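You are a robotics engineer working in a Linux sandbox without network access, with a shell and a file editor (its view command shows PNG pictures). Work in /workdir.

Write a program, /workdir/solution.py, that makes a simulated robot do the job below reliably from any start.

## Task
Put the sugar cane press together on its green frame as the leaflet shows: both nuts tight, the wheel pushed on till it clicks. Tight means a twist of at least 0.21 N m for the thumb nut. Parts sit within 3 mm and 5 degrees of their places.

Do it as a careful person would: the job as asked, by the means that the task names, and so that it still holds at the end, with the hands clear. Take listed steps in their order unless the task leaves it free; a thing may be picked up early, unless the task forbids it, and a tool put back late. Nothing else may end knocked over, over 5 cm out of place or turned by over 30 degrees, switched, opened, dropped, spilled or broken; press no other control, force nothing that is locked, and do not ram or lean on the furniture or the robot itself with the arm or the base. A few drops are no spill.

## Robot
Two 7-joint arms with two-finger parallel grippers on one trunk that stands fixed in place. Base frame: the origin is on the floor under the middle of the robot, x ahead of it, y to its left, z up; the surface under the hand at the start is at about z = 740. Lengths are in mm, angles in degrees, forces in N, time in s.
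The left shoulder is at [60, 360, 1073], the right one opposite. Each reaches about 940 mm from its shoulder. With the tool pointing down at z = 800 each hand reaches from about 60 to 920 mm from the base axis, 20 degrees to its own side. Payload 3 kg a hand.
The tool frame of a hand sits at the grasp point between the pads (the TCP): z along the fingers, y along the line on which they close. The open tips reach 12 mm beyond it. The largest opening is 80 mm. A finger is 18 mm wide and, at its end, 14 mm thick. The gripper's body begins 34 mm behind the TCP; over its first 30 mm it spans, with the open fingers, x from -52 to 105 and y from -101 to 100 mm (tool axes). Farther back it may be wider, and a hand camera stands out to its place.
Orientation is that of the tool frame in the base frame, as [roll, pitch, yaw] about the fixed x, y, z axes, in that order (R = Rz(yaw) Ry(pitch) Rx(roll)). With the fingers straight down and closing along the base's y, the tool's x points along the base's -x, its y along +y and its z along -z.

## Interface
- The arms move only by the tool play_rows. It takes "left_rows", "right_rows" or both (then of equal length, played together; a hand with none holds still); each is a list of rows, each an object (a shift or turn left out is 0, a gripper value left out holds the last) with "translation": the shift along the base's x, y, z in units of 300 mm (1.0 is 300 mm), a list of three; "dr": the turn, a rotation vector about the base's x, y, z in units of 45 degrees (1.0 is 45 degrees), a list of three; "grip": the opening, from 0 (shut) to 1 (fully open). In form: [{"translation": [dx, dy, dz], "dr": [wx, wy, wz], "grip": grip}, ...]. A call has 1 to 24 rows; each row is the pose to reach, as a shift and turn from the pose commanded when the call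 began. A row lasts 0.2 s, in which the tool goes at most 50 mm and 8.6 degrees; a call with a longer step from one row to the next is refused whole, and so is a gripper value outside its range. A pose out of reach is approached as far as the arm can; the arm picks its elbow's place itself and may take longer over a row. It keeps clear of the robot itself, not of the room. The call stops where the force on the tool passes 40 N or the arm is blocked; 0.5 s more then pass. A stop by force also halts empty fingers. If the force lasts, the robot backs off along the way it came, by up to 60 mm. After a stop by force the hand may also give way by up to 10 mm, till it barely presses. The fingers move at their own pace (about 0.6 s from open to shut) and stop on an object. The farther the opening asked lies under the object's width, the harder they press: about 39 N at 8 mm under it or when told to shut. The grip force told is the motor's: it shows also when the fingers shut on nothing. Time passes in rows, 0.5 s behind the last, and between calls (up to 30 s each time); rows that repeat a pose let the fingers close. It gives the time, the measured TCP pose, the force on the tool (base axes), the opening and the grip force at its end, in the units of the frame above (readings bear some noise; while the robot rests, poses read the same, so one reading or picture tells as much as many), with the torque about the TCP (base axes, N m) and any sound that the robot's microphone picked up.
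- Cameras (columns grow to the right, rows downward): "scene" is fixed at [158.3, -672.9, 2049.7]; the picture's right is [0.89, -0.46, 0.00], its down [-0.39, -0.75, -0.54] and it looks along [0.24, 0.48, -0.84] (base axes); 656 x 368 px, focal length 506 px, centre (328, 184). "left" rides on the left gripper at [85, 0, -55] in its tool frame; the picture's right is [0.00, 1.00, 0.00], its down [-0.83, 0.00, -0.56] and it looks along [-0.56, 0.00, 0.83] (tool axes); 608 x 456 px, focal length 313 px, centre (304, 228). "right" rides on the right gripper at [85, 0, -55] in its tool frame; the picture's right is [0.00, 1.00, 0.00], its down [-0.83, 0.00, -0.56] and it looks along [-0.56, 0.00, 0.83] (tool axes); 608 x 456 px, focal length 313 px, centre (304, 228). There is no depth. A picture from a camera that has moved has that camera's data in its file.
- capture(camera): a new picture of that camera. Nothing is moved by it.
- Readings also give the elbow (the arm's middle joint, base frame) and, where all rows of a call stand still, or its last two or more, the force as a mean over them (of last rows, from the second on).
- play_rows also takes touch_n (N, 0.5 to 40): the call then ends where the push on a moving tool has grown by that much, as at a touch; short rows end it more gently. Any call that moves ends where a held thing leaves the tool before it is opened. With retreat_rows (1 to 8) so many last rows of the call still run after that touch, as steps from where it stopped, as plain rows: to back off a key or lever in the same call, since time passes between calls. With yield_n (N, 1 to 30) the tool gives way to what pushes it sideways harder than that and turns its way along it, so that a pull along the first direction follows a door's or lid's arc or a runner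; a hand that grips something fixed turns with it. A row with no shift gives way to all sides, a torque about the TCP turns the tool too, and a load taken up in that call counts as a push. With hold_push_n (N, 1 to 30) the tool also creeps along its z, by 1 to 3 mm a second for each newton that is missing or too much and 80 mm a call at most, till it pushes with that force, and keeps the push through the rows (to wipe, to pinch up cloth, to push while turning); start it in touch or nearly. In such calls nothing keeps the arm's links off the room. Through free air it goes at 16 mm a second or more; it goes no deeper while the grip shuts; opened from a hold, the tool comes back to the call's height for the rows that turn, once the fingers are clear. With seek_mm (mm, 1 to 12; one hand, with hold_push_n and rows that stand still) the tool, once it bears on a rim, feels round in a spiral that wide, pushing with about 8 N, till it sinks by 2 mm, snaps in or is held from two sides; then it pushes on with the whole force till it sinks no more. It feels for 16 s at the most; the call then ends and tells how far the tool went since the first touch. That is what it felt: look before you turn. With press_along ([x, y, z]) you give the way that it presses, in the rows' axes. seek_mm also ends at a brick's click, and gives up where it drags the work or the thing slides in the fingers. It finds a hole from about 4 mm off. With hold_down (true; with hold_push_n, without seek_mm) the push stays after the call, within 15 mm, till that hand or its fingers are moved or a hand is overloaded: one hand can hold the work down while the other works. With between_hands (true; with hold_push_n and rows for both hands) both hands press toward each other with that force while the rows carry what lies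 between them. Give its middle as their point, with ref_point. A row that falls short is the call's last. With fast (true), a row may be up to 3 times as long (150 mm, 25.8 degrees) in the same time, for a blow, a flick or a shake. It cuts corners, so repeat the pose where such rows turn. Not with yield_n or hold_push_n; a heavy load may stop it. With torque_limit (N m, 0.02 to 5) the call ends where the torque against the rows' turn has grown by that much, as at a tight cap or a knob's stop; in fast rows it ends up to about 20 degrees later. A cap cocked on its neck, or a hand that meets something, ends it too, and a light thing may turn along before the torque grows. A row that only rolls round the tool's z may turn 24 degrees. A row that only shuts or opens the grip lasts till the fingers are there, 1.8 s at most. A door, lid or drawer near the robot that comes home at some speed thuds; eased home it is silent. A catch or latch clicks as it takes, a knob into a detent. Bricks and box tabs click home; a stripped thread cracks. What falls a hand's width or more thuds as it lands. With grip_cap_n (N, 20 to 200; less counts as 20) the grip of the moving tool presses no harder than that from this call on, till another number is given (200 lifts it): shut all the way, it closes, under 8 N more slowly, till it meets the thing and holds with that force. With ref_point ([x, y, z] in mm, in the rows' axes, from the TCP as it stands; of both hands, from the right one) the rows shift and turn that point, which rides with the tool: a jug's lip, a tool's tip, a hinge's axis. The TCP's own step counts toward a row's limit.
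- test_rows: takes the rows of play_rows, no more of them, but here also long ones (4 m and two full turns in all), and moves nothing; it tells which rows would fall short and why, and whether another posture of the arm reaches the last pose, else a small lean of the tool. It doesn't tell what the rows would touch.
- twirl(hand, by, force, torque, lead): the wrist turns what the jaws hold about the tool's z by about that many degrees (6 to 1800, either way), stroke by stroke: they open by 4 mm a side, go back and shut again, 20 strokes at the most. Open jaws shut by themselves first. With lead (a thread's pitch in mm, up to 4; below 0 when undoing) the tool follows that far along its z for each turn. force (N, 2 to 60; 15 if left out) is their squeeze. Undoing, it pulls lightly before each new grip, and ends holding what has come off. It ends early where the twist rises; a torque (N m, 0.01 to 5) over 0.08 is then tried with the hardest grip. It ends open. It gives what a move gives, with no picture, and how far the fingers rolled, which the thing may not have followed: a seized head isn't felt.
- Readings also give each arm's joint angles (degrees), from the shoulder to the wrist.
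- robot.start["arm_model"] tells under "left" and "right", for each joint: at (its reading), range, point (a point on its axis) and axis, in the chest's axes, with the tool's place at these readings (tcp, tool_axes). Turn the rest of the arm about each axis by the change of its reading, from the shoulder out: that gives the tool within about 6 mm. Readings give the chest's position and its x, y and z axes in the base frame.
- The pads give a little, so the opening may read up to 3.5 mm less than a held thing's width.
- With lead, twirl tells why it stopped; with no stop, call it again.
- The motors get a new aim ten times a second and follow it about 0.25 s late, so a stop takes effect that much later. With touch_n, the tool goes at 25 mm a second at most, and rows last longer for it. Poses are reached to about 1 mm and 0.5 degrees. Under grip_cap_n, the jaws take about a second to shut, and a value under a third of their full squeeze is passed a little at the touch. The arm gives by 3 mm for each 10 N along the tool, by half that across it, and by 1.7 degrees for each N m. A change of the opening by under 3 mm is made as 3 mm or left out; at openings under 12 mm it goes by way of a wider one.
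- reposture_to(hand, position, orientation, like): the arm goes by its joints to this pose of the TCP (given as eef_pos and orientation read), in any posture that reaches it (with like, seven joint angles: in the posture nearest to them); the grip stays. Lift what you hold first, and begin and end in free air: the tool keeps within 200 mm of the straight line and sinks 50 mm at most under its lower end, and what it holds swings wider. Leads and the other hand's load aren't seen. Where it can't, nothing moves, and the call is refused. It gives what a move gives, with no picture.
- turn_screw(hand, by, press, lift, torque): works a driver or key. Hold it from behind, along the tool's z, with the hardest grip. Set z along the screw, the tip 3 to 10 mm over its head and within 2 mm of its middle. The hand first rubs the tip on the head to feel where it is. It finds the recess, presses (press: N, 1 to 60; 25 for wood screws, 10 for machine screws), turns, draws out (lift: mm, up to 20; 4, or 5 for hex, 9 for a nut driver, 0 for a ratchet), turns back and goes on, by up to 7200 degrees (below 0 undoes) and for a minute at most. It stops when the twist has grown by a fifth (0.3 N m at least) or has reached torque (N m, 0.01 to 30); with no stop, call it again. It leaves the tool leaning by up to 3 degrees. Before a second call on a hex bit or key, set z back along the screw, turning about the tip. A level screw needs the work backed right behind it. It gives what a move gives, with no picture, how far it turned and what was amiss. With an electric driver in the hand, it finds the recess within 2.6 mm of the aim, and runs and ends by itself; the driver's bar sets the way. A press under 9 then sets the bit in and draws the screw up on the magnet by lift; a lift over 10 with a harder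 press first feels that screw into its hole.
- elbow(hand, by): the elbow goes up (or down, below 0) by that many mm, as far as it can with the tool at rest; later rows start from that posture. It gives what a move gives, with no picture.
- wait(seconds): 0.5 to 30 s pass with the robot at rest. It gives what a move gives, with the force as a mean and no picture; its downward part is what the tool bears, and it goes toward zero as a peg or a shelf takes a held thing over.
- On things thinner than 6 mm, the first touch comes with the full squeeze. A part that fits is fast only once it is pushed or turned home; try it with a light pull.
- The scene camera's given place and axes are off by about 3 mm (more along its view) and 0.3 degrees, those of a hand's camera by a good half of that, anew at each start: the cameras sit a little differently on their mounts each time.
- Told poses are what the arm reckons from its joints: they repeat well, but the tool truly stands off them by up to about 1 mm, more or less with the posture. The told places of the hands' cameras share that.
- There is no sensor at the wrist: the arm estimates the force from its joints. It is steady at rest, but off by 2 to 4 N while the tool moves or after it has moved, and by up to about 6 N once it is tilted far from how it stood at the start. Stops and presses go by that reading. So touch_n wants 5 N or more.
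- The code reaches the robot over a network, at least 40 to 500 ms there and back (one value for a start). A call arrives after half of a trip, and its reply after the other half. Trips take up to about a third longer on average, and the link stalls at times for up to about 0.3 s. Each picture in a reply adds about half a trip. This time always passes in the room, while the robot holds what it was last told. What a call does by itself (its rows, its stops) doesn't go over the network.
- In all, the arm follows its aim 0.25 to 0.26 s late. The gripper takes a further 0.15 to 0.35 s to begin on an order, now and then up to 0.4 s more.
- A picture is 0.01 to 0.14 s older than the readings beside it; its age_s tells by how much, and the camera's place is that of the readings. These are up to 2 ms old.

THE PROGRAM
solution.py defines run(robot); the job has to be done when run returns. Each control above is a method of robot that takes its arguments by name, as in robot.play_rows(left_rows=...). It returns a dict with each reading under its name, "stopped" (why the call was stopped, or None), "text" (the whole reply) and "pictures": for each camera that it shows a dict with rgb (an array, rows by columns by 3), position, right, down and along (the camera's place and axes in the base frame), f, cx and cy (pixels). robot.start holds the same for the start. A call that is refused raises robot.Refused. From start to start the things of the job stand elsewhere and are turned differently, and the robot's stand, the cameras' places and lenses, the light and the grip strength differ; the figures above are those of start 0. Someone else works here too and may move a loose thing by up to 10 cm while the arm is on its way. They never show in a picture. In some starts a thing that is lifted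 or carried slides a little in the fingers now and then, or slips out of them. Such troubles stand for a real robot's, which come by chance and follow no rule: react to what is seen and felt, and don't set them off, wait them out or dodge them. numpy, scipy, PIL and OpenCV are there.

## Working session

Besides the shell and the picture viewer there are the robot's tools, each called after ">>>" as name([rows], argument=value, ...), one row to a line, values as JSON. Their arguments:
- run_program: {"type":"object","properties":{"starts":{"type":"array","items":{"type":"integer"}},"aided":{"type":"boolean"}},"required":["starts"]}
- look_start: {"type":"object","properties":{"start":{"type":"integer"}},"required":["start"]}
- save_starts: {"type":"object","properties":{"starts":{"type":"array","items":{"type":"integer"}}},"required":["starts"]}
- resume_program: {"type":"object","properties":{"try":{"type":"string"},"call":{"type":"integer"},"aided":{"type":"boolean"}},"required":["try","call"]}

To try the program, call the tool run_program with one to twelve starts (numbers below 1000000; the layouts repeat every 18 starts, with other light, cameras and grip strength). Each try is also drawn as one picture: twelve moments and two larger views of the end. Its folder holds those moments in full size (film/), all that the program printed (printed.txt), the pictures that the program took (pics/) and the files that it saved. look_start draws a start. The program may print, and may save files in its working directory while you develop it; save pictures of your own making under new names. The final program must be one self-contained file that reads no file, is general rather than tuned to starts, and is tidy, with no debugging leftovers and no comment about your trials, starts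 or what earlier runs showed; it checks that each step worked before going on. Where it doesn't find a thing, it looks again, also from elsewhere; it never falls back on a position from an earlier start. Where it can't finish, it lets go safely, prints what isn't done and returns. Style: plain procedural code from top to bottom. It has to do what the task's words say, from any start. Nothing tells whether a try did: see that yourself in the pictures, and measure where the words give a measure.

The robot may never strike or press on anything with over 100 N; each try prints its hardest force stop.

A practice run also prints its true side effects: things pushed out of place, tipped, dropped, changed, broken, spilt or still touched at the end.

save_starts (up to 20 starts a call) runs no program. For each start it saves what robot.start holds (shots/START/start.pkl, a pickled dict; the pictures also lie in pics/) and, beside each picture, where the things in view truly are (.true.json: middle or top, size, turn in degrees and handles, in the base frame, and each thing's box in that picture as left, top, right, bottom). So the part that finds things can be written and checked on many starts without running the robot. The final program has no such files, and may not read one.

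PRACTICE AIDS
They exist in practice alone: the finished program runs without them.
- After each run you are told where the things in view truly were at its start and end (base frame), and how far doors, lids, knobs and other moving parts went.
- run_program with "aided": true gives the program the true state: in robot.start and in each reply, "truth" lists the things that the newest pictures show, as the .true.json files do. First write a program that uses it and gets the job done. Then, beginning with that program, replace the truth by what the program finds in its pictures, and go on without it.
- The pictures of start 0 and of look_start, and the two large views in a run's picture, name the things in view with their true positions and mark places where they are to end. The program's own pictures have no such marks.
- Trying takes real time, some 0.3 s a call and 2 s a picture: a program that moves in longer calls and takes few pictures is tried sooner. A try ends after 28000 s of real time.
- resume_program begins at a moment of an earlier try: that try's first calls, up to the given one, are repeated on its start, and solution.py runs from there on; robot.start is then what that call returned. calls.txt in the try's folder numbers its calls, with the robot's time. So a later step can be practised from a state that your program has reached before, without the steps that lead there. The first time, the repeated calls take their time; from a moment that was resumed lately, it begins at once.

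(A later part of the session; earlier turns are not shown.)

```bash
cd /workdir && wc -l src/*.py dev/*.py && cat src/10_geometry.py src/20_models.py src/25_kinds.py
```

```text
  142 src/10_geometry.py
   85 src/20_models.py
   49 src/25_kinds.py
  105 src/30_fit.py
  145 src/35_search.py
   49 src/40_arm.py
   86 src/42_hand.py
   68 dev/dv.py
   19 dev/dv2.py
   11 dev/e1.py
   29 dev/e2.py
   45 dev/e3.py
   57 dev/e4.py
   30 dev/e5.py
   52 dev/lib0.py
   38 dev/m_fing.py
   26 dev/m_frame.py
   55 dev/m_parts.py
   51 dev/m_parts2.py
   13 dev/t1.py
   29 dev/t2.py
   17 dev/t3.py
   15 dev/t_ik.py
   22 dev/t_search.py
   11 dev/truth.py
   34 dev/util.py
 1283 total
import itertools

import cv2
import numpy as np
from scipy.spatial import ConvexHull
from scipy.spatial.transform import Rotation


# ---------------------------------------------------------------- poses (4 x 4 matrices, mm and degrees)

def shift(x=0.0, y=0.0, z=0.0):
    pose = np.eye(4)
    pose[:3, 3] = x, y, z
    return pose


def turn(x=0.0, y=0.0, z=0.0):
    """The turn by the rotation vector (x, y, z)."""
    pose = np.eye(4)
    pose[:3, :3] = cv2.Rodrigues(np.radians([x, y, z]).astype(float))[0]
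    return pose


def inverse(pose):
    back = np.eye(4)
    back[:3, :3] = pose[:3, :3].T
    back[:3, 3] = -pose[:3, :3].T @ pose[:3, 3]
    return back


def apply(pose, points):
    return np.asarray(points, float) @ pose[:3, :3].T + pose[:3, 3]


def turn_vector(pose):
    return Rotation.from_matrix(pose[:3, :3]).as_rotvec(degrees=True)


def apart(a, b):
    """How far two poses are apart: (mm, degrees)."""
    return np.linalg.norm(a[:3, 3] - b[:3, 3]), np.linalg.norm(turn_vector(inverse(a) @ b))


def heading(pose):
    return np.degrees(np.arctan2(pose[1, 0], pose[0, 0]))


def unit(vectors):
    return vectors / (np.linalg.norm(vectors, axis=-1, keepdims=True) + 1e-12)


# ---------------------------------------------------------------- shapes: unions of convex solids

def box(xs, ys, zs):
    return np.array(list(itertools.product(xs, ys, zs)), float)


def lathe(profile, axis=2, at=(0, 0, 0), sides=24):
    """Corner points of a convex turned solid; the profile lists (radius, place along the axis)."""
    angles = np.arange(sides) * 2 * np.pi / sides
    rings = [np.c_[r * np.cos(angles), r * np.sin(angles), np.full(sides, h)] for r, h in profile]
    return np.roll(np.vstack(rings), axis + 1, axis=1) + at


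def rounded(half_x, half_y, radius, z):
    """Corner points of a level rectangle with rounded corners."""
    arc = lathe([(radius, z)], sides=16)
    return np.vstack([arc + (sx * (half_x - radius), sy * (half_y - radius), 0) for sx in (1, -1) for sy in (1, -1)])


def rings(profile, axis=2, at=(0, 0, 0), count=20):
    """Edge samples round the inner corners of a turned profile, which has the material on its left."""
    out, up, rows = lathe([(1, 0)], axis, sides=count), np.eye(3)[axis], []
    normals = [out * dh - up * dr for dr, dh in unit(np.diff(profile, axis=0))]
    for (r, h), before, after in zip(profile[1:], normals, normals[1:]):
        rows.append(np.hstack([out * r + up * h + at, np.cross(up, out), before, after]))
    return np.vstack(rows)


def hole(radius, height, facing=1, **place):
    """Edge samples of a hole's rim on a face."""
    return rings([(radius + 1, height), (radius, height), (radius, height - facing)][::facing], **place)


def planes_of(points):
    planes = ConvexHull(points).equations
    return planes[np.unique(planes.round(4) + 0.0, axis=0, return_index=True)[1]]


def depth_in(solids, points):
    """For each point, how deep it lies in the solid that it is deepest in (below 0: outside all)."""
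    return np.max([-(points @ s[:, :3].T + s[:, 3]).max(1) for s in solids], axis=0)


def hull_edges(points, spacing):
    """Samples of a convex solid's edges, as rows of point, tangent and the normals of the two faces."""
    hull = ConvexHull(points)
    normals, rows = hull.equations[:, :3], []
    for i, neighbours in enumerate(hull.neighbors):
        for k, j in enumerate(neighbours):
            if j > i and normals[i] @ normals[j] < 0.9999:
                a, b = points[np.delete(hull.simplices[i], k)]
                count = max(1, round(np.linalg.norm(b - a) / spacing))
                along = (np.arange(count)[:, None] + 0.5) / count
                rows.append(np.hstack([a + along * (b - a), np.tile(np.r_[unit(b - a), normals[i], normals[j]], (count, 1))]))
    return np.vstack(rows)


def hull_skin(points, spacing):
    """Points spread over a convex solid's faces."""
    patches = []
    for corners in points[ConvexHull(points).simplices]:
        count = int(np.ptp(corners, axis=0).max() / spacing * 1.5) + 1
        u, v = np.triu_indices(count + 1)
        patches.append(np.c_[u, v - u, count - v] / count @ corners)
    skin = np.vstack(patches)
    return skin[np.unique((skin / spacing).round(), axis=0, return_index=True)[1]]


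def shape(pieces, spacing, marks=(), bare=()):
    """A thing's model: convex solids, points on their skin, and samples of the edges that a camera can see.
    marks are further edges, bare are further solids whose own edges don't show."""
    solids = [planes_of(p) for p in [*pieces, *bare]]
    edges = np.vstack([np.empty((0, 12))] + [hull_edges(p, spacing) for p in pieces])
    point, first, second = edges[:, :3], edges[:, 6:9], edges[:, 9:]
    keep = depth_in(solids, point + 0.1 * unit(first + second)) < 0.05
    for face, other in ((first, second), (second, first)):
        onward = point + 0.4 * unit(other - face * (face * other).sum(1, keepdims=True))
        keep &= (depth_in(solids, onward - 0.02 * face) < 0) | (depth_in(solids, onward + 0.02 * face) > 0)
    edges = np.vstack([edges[keep], *marks])
    skin = np.vstack([hull_skin(p, 1.4 * spacing) for p in [*pieces, *bare]])
    skin = skin[depth_in(solids, skin) < 0.1]
    corners = np.vstack([*pieces, *bare])
    corners = corners[ConvexHull(corners).vertices]
    middle = (corners.min(0) + corners.max(0)) / 2
    return dict(pieces=[*pieces, *bare], solids=solids, edges=edges, corners=corners, skin=np.vstack([skin, corners]),
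                middle=middle, radius=np.linalg.norm(corners - middle, axis=1).max())


def thinned(rows, count):
    """At most so many of the rows, evenly picked."""
    return rows[np.unique(np.arange(count) * len(rows) // count)] if len(rows) else rows


# ---------------------------------------------------------------- the press and its parts
# The frame's axes: the origin is on the table under the middle of the rollers, x points away from the guard's side,
# y toward the gears, z up. Each part's axes are the frame's when it is in place, but for the wheel's (z along its hub).

BOTH = (1, -1)


def frame_shape():
    pieces = [box((-121.5, 55.7), (-87.5, 87.5), (0, 10)), box((-115.4, -113), (-50.5, 50.5), (10, 16.5)),
              box((41, 43.4), (-50.5, 50.5), (10, 16.5))]
    for s in BOTH:
        side, bush = (s * 56.3, s * 69.7), (s * 52.5, s * 73.5)
        pieces += [box((-115.4, 43.4), (s * 50.5, s * 52.9), (10, 16.5)), box((-39.7, 39.7), side, (10, 69.5)),
                   box((-12.6, 12.6), bush, (69.5, 76)), box((-46.3, -39.7), (s * 66, s * 69.7), (54.5, 114)),
                   np.vstack([box((-50.6, -46.3), side, (54.5, 114)), box((-50.6, -49.4), side, (119,))]),
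                   lathe([(4, 164), (4, 186.5), (2.8, 188)], at=(-s * 26, s * 63, 0), sides=16)]
        pieces += [lathe([(6.2, 10), (6.2, 15)], at=(x, s * 76, 0), sides=6) for x in (-110, -60)]
        for t in BOTH:
            pieces += [np.vstack([box((t * 12.6, t * 39.7), side, (69.5, 161)), box((t * 15.6, t * 39.7), side, (164,))]),
                       box((t * 8.5, t * 12.6), bush, (76, 85))]
    return shape(pieces, 3)


def pan_shape():
    walls = [box((s * 72.5, s * 74), (-44, 44), (0, 29.8)) for s in BOTH] + [box((-70, 70), (s * 46.3, s * 47.8), (0, 29.8)) for s in BOTH]
    rim = hull_edges(np.vstack([rounded(74.2, 48.1, 7.5, 30), rounded(74.2, 48.1, 7.5, 0)]), 3)
    return shape([], 3, [rim[rim[:, 2] > 1]], walls + [box((-72, 72), (-46, 46), (0, 1.5))])


def strainer_shape():
    legs = [box((-57, 57), (s * 37.5, s * 39.5), (0, 10.5)) for s in BOTH]
    return shape([box((-69, 69), (-43, 43), (10.5, 12.8)), box((-3.9, 3.9), (-15.7, 15.7), (12.8, 36))], 3, bare=legs)


def roller_shape(end, tip=()):
    profiles = [[(24.3, -35), (24.3, 35)], [(8, -52), (12, -48.5), (12, 48.5), (8, 52)], [(8, -end), (8, 98)],
                [(26, 98), (26, 111.5)], *tip]
    return shape([lathe(profile, 1) for profile in profiles], 3)


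def bearing_shape(height, notch, floor):
    pieces = [box((-12, 12), (-10.5, 10.5), (notch, floor))]
    for s in BOTH:
        pieces += [box((s * 8.5, s * 12), (-10.5, 10.5), (0, height))]
        pieces += [box((s * 12, s * 18), (t * 7.6, t * 10.5), (0, height)) for t in BOTH]
    return shape(pieces, 2)


def guard_shape():
    rims = [hole(16, 2.5, axis=0, count=30), rings([(16, -20), (16, -24.5), (19, -24.5), (19, -20)], 0, count=30)]
    model = shape([box((-2.5, 2.5), (-65, 65), (-50, 50))], 3, rims, [lathe([(18.8, -2.5), (18.8, -24.5)], 0)])
    return dict(model, skin=np.vstack([model["skin"][np.hypot(*model["skin"][:, 1:].T) > 16], rims[0][:, :3]]))


def plate_shape():
    holes = [hole(5, 8, at=(-s * 26, s * 63, 0)) for s in BOTH]
    return shape([box((-38, 38), (-78, 78), (0, 8)), box((-7, 7), (-28, 28), (8, 28))], 3, holes)


def nut_shape():
    return shape([lathe([(14.6, 5), (14.6, 16)], sides=30), lathe([(8.8, 0), (8.8, 5)])], 2, [hole(4.2, 16), hole(4.2, 0, -1)])


def wheel_shape():
    pieces = [lathe([(15.1, 0), (15.1, 30), (11.1, 34)]), lathe([(7, 11), (11, 35), (11, 52), (8, 64)], at=(70, 0, 0))]
    pieces += [apply(turn(z=60 * k), lathe([(3.8, 13), (3.8, 66)], 0, (0, 0, 5.8), 12)) for k in range(6)]
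    rim = [apply(turn(z=20 * k), lathe([(5, -13), (5, 13)], 1, (69.5, 0, 5.8), 8)) for k in range(18)]
    round_it = np.radians(np.arange(0, 391, 30))
    return shape(pieces, 4, [rings(np.c_[70 + 5.7 * np.cos(round_it), 5.8 + 5.7 * np.sin(round_it)], count=72)], rim)


def rest_shape():
    horns = [box((x + t * 10.3, x + t * 26), (s * 58, s * 68), (6, 38)) for x in (39, -39) for s in BOTH for t in BOTH]
    return shape([box((-66, 66), (-75, 75), (0, 6)), *horns], 4)


def stand_shape():
    return shape([box((-30, 30), (-75, 75), (0, 10))] + [box((s * 3.1, s * 8.4), (-70, 70), (10, 27)) for s in BOTH], 4)


def leaflet_shape():
    sheet = np.vstack([box((-97, -94), (-210, 210), (4,)), box((51, 54), (-210, 210), (265,))])
    return shape([sheet], 7, bare=[np.vstack([box((-90, 96), (-200, 200), (0,)), box((20,), (-200, 200), (190,))])])


def resting(model, tip=np.eye(4), height=0.0):
    """The pose of a thing that is tipped like this and lies on the table (or so far above it), over the origin."""
    x, y, _ = apply(tip, model["middle"])
    return shift(-x, -y, height - apply(tip, model["corners"])[:, 2].min()) @ tip


def kind(model, colour, alike=(), tips=(), lies=((np.eye(4), 0),), play=0.0, accent=None, faces_robot=False):
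    """alike: the turns that leave it looking the same. lies: how it usually lies, as (tip, height over the table);
    tips: how it may lie after a fall. play: how many degrees and mm it may be off such a pose.
    accent: a second colour and the places that have it."""
    rests = [resting(model, *lie) for lie in lies]
    sizes = [ConvexHull(piece).area for piece in model["pieces"]]
    places = np.vstack([thinned(hull_skin(0.6 * piece + 0.4 * piece.mean(0), 3), 1 + int(60 * size / sum(sizes)))
                        for piece, size in zip(model["pieces"], sizes)])
    if accent:
        places = places[np.linalg.norm(places - accent[1].mean(0), axis=1) > 22]
    return dict(model=model, colour=colour, paint=[(colour, places)] + [accent] * bool(accent), alike=[np.eye(4), *alike],
                rests=rests, falls=rests + [resting(model, tip) for tip in tips], play=play, faces_robot=faces_robot)


def catalogue():
    half, gear = turn(z=180), lathe([(19, 105)], 1, sides=12)
    over = shift(z=24) @ turn(x=180) @ shift(z=-24)
    down, up = turn(y=-90), turn(y=90)
    guard_lies = [(down, 0), (turn(y=20) @ down, 0), (turn(x=18) @ down, 0), (up, 0), (up, 25), (turn(y=15) @ up, 0),
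                  (turn(x=15) @ up, 0), (np.eye(4), 0), (np.eye(4), 10)]
    on_rest = [(np.eye(4), 10)]
    return {
        "frame": kind(frame_shape(), "green", faces_robot=True),
        "leaflet": kind(leaflet_shape(), "pale", faces_robot=True),
        "rest": kind(rest_shape(), "wood", alike=[half]),
        "stand": kind(stand_shape(), "wood", alike=[half]),
        "pan": kind(pan_shape(), "pale", alike=[half]),
        "strainer": kind(strainer_shape(), "pale", alike=[half]),
        "plain roller": kind(roller_shape(81), "pale", lies=on_rest, tips=[np.eye(4)], accent=("brass", gear)),
        "drive roller": kind(roller_shape(85, [[(4, -106), (6, -103), (6, -85)]]), "pale", lies=on_rest, tips=[np.eye(4)],
                             accent=("dark", gear)),
        "bronze bearing": kind(bearing_shape(48, 7, 41), "brass", [half, over, half @ over], [turn(x=90), turn(y=90)]),
        "nylon bearing": kind(bearing_shape(29, 9, 29), "pale", [half], [turn(x=90), turn(y=90), turn(x=180)]),
        "guard": kind(guard_shape(), "red", alike=[turn(x=180)], lies=guard_lies, tips=[turn(x=90)], play=12),
        "top plate": kind(plate_shape(), "green", alike=[half]),
        "nut": kind(nut_shape(), "brass", [turn(z=a) for a in range(30, 360, 30)], [turn(x=180), turn(x=90)]),
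        "wheel": kind(wheel_shape(), "red", accent=("wood", lathe([(5, 45), (5, 60)], at=(70, 0, 0), sides=6))),
    }


KINDS = catalogue()
```

```bash
cd /workdir && cat src/30_fit.py src/35_search.py
```

```text
# ---------------------------------------------------------------- fitting shapes to pictures

def project(view, points):
    local = apply(inverse(view["pose"]), points)
    return local[..., :2] / np.maximum(local[..., 2:], 1.0) * view["f"] + view["centre"]


def sample(image, pixels, border=cv2.BORDER_REPLICATE):
    """The image's values at these pixels, which are given as rows x columns x 2."""
    return cv2.remap(image, pixels.astype(np.float32), None, cv2.INTER_LINEAR, borderMode=border)


def silhouette(view, pieces, pose, margin):
    """The pixels that these convex pieces cover, with a margin."""
    mask = np.zeros(view["tone"].shape[:2], np.uint8)
    for piece in pieces:
        cv2.fillConvexPoly(mask, cv2.convexHull(project(view, apply(pose, piece)).round().astype(np.int32)), 1)
    return cv2.dilate(mask, np.ones((2 * margin + 1,) * 2, np.uint8))


def hidden(model, eye, points):
    """Which points the model hides from the eye (all in the model's axes)."""
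    covered = np.zeros(len(points), bool)
    near = np.linalg.norm(np.cross(unit(points - eye), model["middle"] - eye), axis=1) < model["radius"]
    if near.any():
        planes, firsts = np.vstack(model["solids"]), np.cumsum([0] + [len(s) for s in model["solids"][:-1]])
        at_point = planes[:, :3] @ points[near].T + planes[:, 3:] + 0.3
        change = (planes[:, :3] @ eye + planes[:, 3] + 0.3)[:, None] - at_point + 1e-9
        enter = np.maximum.reduceat(np.where(change < 0, -at_point / change, 0), firsts)
        leave = np.minimum.reduceat(np.where(change > 0, -at_point / change, 1), firsts)
        covered[near] = (enter.clip(0) < leave.clip(None, 1)).any(0)
    return covered


def visible_edges(model, pose, view, others=()):
    """Points and tangents of the model's edges that the view shows; others lists (model, pose) that may hide them."""
    edges, eye = model["edges"], apply(inverse(pose), view["pose"][:3, 3])
    ray = unit(eye - edges[:, :3])
    first, second = (ray * edges[:, 6:9]).sum(1), (ray * edges[:, 9:]).sum(1)
    sharp = (edges[:, 6:9] * edges[:, 9:]).sum(1) < 0.8
    shown = np.where(sharp, np.maximum(first, second) > 0.05, first * second < 0)
    edges = edges[shown & (np.abs((ray * edges[:, 3:6]).sum(1)) < 0.97)]
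    pixels = project(view, apply(pose, edges[:, :3])).round().astype(int)
    height, width = view["blind"].shape
    inside = ((pixels > 3) & (pixels < (width - 4, height - 4))).all(1)
    edges = edges[inside][view["blind"][pixels[inside, 1], pixels[inside, 0]] == 0]
    for other, other_pose in [(model, pose), *others]:
        to_other = inverse(other_pose)
        edges = edges[~hidden(other, apply(to_other, view["pose"][:3, 3]), apply(to_other @ pose, edges[:, :3]))]
    return edges[:, :3], edges[:, 3:6]


def match_edges(view, pose, points, tangents, reach):
    """Looks across each edge point for the picture's nearest clear edge: normals, offsets, strengths."""
    pixels = project(view, apply(pose, points))
    along = unit(project(view, apply(pose, points + 0.5 * tangents)) - pixels)
    normals = np.c_[-along[:, 1], along[:, 0]]
    steps = np.arange(-reach - 1.5, reach + 1.51, 0.5)
    line = pixels[:, None] + steps[None, :, None] * normals[:, None]
    colours = sum(sample(view["tone"], line + side * along[:, None]) for side in (-1.3, 0, 1.3)) / 3
    slope = np.linalg.norm(colours[:, 4:] - colours[:, :-4], axis=2)
    steps, left, middle, right = steps[3:-3], slope[:, :-2], slope[:, 1:-1], slope[:, 2:]
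    merit = np.where((middle >= left) & (middle > right), middle / (middle + 25), 0) * np.exp(-(steps / reach) ** 2)
    row, best = np.arange(len(points)), merit.argmax(1)
    left, middle, right = left[row, best], middle[row, best], right[row, best]
    offsets = steps[best] + (0.25 * (right - left) / np.maximum(2 * middle - left - right, 1e-3)).clip(-0.5, 0.5)
    return normals, offsets, np.where(merit[row, best] > 0, middle ** 2 / (middle ** 2 + 12 ** 2), 0)


def pixel_rates(view, pivot, points, normals):
    """How points (in the pivot's axes) move along their normals in the picture, per mm and degree about the pivot."""
    to_camera = inverse(view["pose"]) @ pivot
    local = apply(to_camera, points)
    rate = np.c_[normals, -(normals * local[:, :2]).sum(1) / local[:, 2]] * view["f"] / local[:, 2:] @ to_camera[:3, :3]
    return np.hstack([rate, np.radians(np.cross(points, rate))])


def fit(model, pose, views, freedom, reaches=(6, 4, 3, 2, 1.5), others=(), pivot=None):
    """Lays the model's edges on those of the pictures. freedom tells how far the pose may be off, along and about
    the pivot's axes (if none is given: the base's, at the model's middle). Gives the pose and the share of edge
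    points that found an edge."""
    pivot = shift(*apply(pose, model["middle"])) if pivot is None else pivot
    local, moved, stiffness, share = inverse(pivot) @ pose, np.eye(4), 1 / np.maximum(freedom, 1e-4) ** 2, 0.0
    for reach in reaches:
        rates, offsets, strengths = [], [], []
        for view in views:
            points, tangents = visible_edges(model, pose, view, others)
            if len(points):
                normals, offset, strength = match_edges(view, pose, points, tangents, reach)
                rates.append(pixel_rates(view, pivot @ moved, apply(local, points), normals))
                offsets.append(offset)
                strengths.append(strength)
        if sum(map(len, offsets)) < 12:
            return pose, 0.0
        rates, offsets, strengths = np.vstack(rates), np.hstack(offsets), np.hstack(strengths)
        gone, step = np.r_[moved[:3, 3], turn_vector(moved)], np.zeros(6)
        for width in (1.0, 0.6, 0.4, 0.3, 0.3):
            weights = strengths / (1 + ((offsets - rates @ step) / (width * reach)) ** 2) ** 2 / 2
            step = np.linalg.solve(rates.T * weights @ rates + np.diag(stiffness), rates.T * weights @ offsets - stiffness * gone)
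        moved = moved @ shift(*step[:3]) @ turn(*step[3:])
        pose = pivot @ moved @ local
        share = np.mean(strengths * np.exp(-(offsets - rates @ step) ** 2))
    return pose, share


# ---------------------------------------------------------------- finding things on the table

def ramp(values, low, high):
    return ((values - low) / (high - low)).clip(0, 1)


def add_colours(view):
    """Adds maps of the materials' colours, judged against the table's, and of the edges' directions."""
    logs = np.log(cv2.GaussianBlur(view["rgb"].astype(np.float32), (0, 0), 1.0) + 6)
    tint = np.dstack([logs[..., 0] - logs[..., 1], logs[..., 2] - logs[..., 1]])
    tints, lights, table = tint[::4, ::4].reshape(-1, 2), logs[::4, ::4].mean(2).ravel(), np.array([0.07, -0.2])
    for width in (0.07, 0.05, 0.04, 0.03, 0.03):
        weights = np.exp(-((tints - table) ** 2).sum(1) / width ** 2) + 1e-12
        table = weights @ tints / weights.sum()
    warm, blue = np.moveaxis(tint - table, 2, 0)
    light = logs.mean(2) - weights @ lights / weights.sum()
    red, green, yellow = ramp(warm, 0.3, 0.5) * ramp(blue, -0.4, -0.2), ramp(-warm, 0.15, 0.3), ramp(-blue, 0.25, 0.5)
    plain, glare = (1 - red) * (1 - green), ramp(view["rgb"][..., 1].astype(np.float32), 235, 250)
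    view["colours"] = dict(red=red, green=green, brass=np.maximum(yellow * plain, 0.6 * glare),
                           wood=ramp(warm, 0.06, 0.14) * (1 - red) * ramp(blue, -0.7, -0.45),
                           pale=ramp(blue, 0.02, 0.09) * plain, dark=ramp(-light, 0.3, 0.7) * plain * (1 - yellow))
    across, down = (cv2.Sobel(view["tone"], cv2.CV_32F, dx, 1 - dx) / 4 for dx in (1, 0))
    xx, yy, xy = (across ** 2).sum(2), (down ** 2).sum(2), (across * down).sum(2)
    view["directions"] = np.dstack([xx - yy, 2 * xy]) / (xx + yy + 20 ** 2)[..., None]


def models_of(things):
    return [(KINDS[thing["kind"]]["model"], thing["pose"]) for thing in things]


def unexplained(view, known, table):
    """The view, with a map of the pixels on the table that neither the fingers nor the known things cover."""
    if "colours" not in view:
        add_colours(view)
    top = box(*(np.linspace(low, high, 30) for low, high in zip(table["low"], table["high"])), (table["z"],))
    covered = view["blind"] | 1 - silhouette(view, [top[apply(inverse(view["pose"]), top)[:, 2] > 30]], np.eye(4), 0)
    for model, pose in models_of(known):
        if apply(inverse(view["pose"]) @ pose, model["middle"])[2] > model["radius"] / 2:
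            covered |= silhouette(view, model["pieces"], pose, 2)
    return dict(view, free=(1 - covered).astype(np.float32))


def shown_by(views, point):
    """The views that have this point in an uncovered part of the picture, the nearest first."""
    good = [v for v in views if sample(v["free"], project(v, point)[None, None] + [[(0, 0), (8, 0), (-8, 0), (0, 8), (0, -8)]],
                                       cv2.BORDER_CONSTANT).max() > 0]
    return sorted(good, key=lambda v: np.linalg.norm(v["pose"][:3, 3] - point))


def likely_spots(what, views, table, count):
    """The places on the table that have most of this kind's colour about them."""
    model = what["model"]
    xs, ys = (np.arange(low + 15, high - 15, 4.0) for low, high in zip(table["low"], table["high"]))
    height = table["z"] + min(apply(what["rests"][0], model["middle"])[2], 30)
    plane = np.dstack([*np.meshgrid(xs, ys, indexing="ij"), np.full((len(xs), len(ys)), height)])
    total = sum(sample(np.dstack([v["colours"][what["colour"]] * v["free"], v["free"]]), project(v, plane), cv2.BORDER_CONSTANT)
                for v in views)
    merit = cv2.GaussianBlur(total[..., 0] / (total[..., 1] + 0.3), (0, 0), min(model["radius"], 110) / 12)
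    spots = []
    while len(spots) < count and merit.max() > 0.08:
        i, j = np.unravel_index(merit.argmax(), merit.shape)
        spots.append(plane[i, j])
        merit[np.linalg.norm(plane - plane[i, j], axis=2) < min(0.8 * model["radius"], 65)] = 0
    return spots


def scan(what, views, spot, table, rests):
    """Tries the ways that the thing can lie, at all headings, round about the spot. Gives the best poses."""
    model = dict(what["model"], edges=thinned(what["model"]["edges"], 400))
    step, turn_step = np.clip(model["radius"] / 10, 2.5, 10), np.clip(700 / model["radius"], 3, 15)
    offsets = np.arange(-(count := max(6, int(model["radius"] / 17))), count + 1) * step
    offsets = box(offsets, offsets, (0,))
    maps = []
    for view in views:
        blur = 0.5 * step * view["f"] / np.linalg.norm(view["pose"][:3, 3] - spot)
        directions = cv2.GaussianBlur(view["directions"] * view["free"][..., None], (0, 0), blur) * max(1, blur / 1.3)
        maps.append([np.dstack([directions, view["free"]])]
                    + [np.dstack([view["colours"][colour] * view["free"], view["free"]]) for colour, _ in what["paint"]])
    found = []
    for rest in rests:
        period = 360 / sum(abs(rest[2, :3] @ (same[:3, :3] @ rest[2, :3]) - 1) < 0.01 for same in what["alike"])
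        for yaw in np.arange(-30, 31, turn_step) if what["faces_robot"] else np.arange(0, period, turn_step):
            pose = shift(spot[0], spot[1], table["z"]) @ turn(z=yaw) @ rest
            sums = np.zeros((len(maps[0]), len(offsets), 2))
            for view, (edge_map, *colour_maps) in zip(views, maps):
                points, tangents = (thinned(rows, 90) for rows in visible_edges(model, pose, view))
                if len(points):
                    along = unit(project(view, apply(pose, points + tangents)) - project(view, apply(pose, points)))
                    seen = sample(edge_map, project(view, apply(pose, points) + offsets[:, None]), cv2.BORDER_CONSTANT)
                    agree = seen[..., 0] * (along[:, 1] ** 2 - along[:, 0] ** 2) - seen[..., 1] * 2 * along[:, 0] * along[:, 1]
                    sums[0] += np.c_[agree.mean(1), seen[..., 2].mean(1)]
                for k, (colour_map, (_, places)) in enumerate(zip(colour_maps, what["paint"])):
                    sums[k + 1] += sample(colour_map, project(view, apply(pose, places) + offsets[:, None]), cv2.BORDER_CONSTANT).mean(1)
            means = sums[..., 0] / (sums[..., 1] + 0.3)
            merit = means[0] + 0.5 * means[1:].mean(0)
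            found.append((merit.max(), shift(*offsets[merit.argmax()]) @ pose))
    return [pose for _, pose in sorted(found, key=lambda entry: -entry[0])]


def colour_share(what, pose, views):
    """How well the colours that the views show at this pose agree with the kind's (0 to 1)."""
    shares = []
    for colour, places in what["paint"]:
        total = sum(sample(np.dstack([v["colours"][colour] * v["free"], v["free"]]), project(v, apply(pose, places))[None],
                           cv2.BORDER_CONSTANT)[0].mean(0) for v in views)
        shares.append(total[0] / (total[1] + 0.1))
    return min(shares)


def lying_freedom(what, off):
    """How far a thing that lies on the table may be off its pose, along and about the base's axes."""
    play = max(what["play"], 0.5)
    return np.array([off, off, play, play, play, off])


def search(names, views, known, table, fallen=False):
    """Looks all over the table for things of these kinds, one for each name. Gives those that it finds."""
    views, others, offers = [unexplained(view, known, table) for view in views], models_of(known), []
    for name in sorted(set(names)):
        what = KINDS[name]
        model, rests = dict(what["model"], edges=thinned(what["model"]["edges"], 900)), what["falls" if fallen else "rests"]
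        for spot in likely_spots(what, views, table, len(names) + 2):
            near = shown_by(views, spot)[:3]
            for pose in scan(what, near, spot, table, rests)[:2 + len(rests)] if near else []:
                reaches = (8, 6, 4, 3, 2, 1.5) if model["radius"] > 40 else (3, 3, 2, 1.5)
                pose, share = fit(model, pose, near, lying_freedom(what, 10), reaches, others)
                offers.append(dict(kind=name, pose=pose, merit=share * ramp(colour_share(what, pose, near), 0.1, 0.6)))
    found, wanted = [], list(names)
    for offer in sorted(offers, key=lambda offer: -offer["merit"]):
        if offer["merit"] > 0.3 and offer["kind"] in wanted and not any(overlap(offer, other) for other in found + known):
            wanted.remove(offer["kind"])
            found.append(offer)
    return found


def overlap(one, other):
    """Whether two things would be in one another."""
    (model, pose), (other_model, other_pose) = models_of([one, other])
    small, large = sorted([(model, pose), (other_model, other_pose)], key=lambda entry: entry[0]["radius"])
    points = apply(inverse(large[1]) @ small[1], thinned(small[0]["skin"], 300))
    if one["kind"] in ("pan", "strainer") and other["kind"] in ("pan", "strainer"):
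        return np.linalg.norm(pose[:2, 3] - other_pose[:2, 3]) < 60
    return np.mean(depth_in(large[0]["solids"], points) > -1) > 0.15
```

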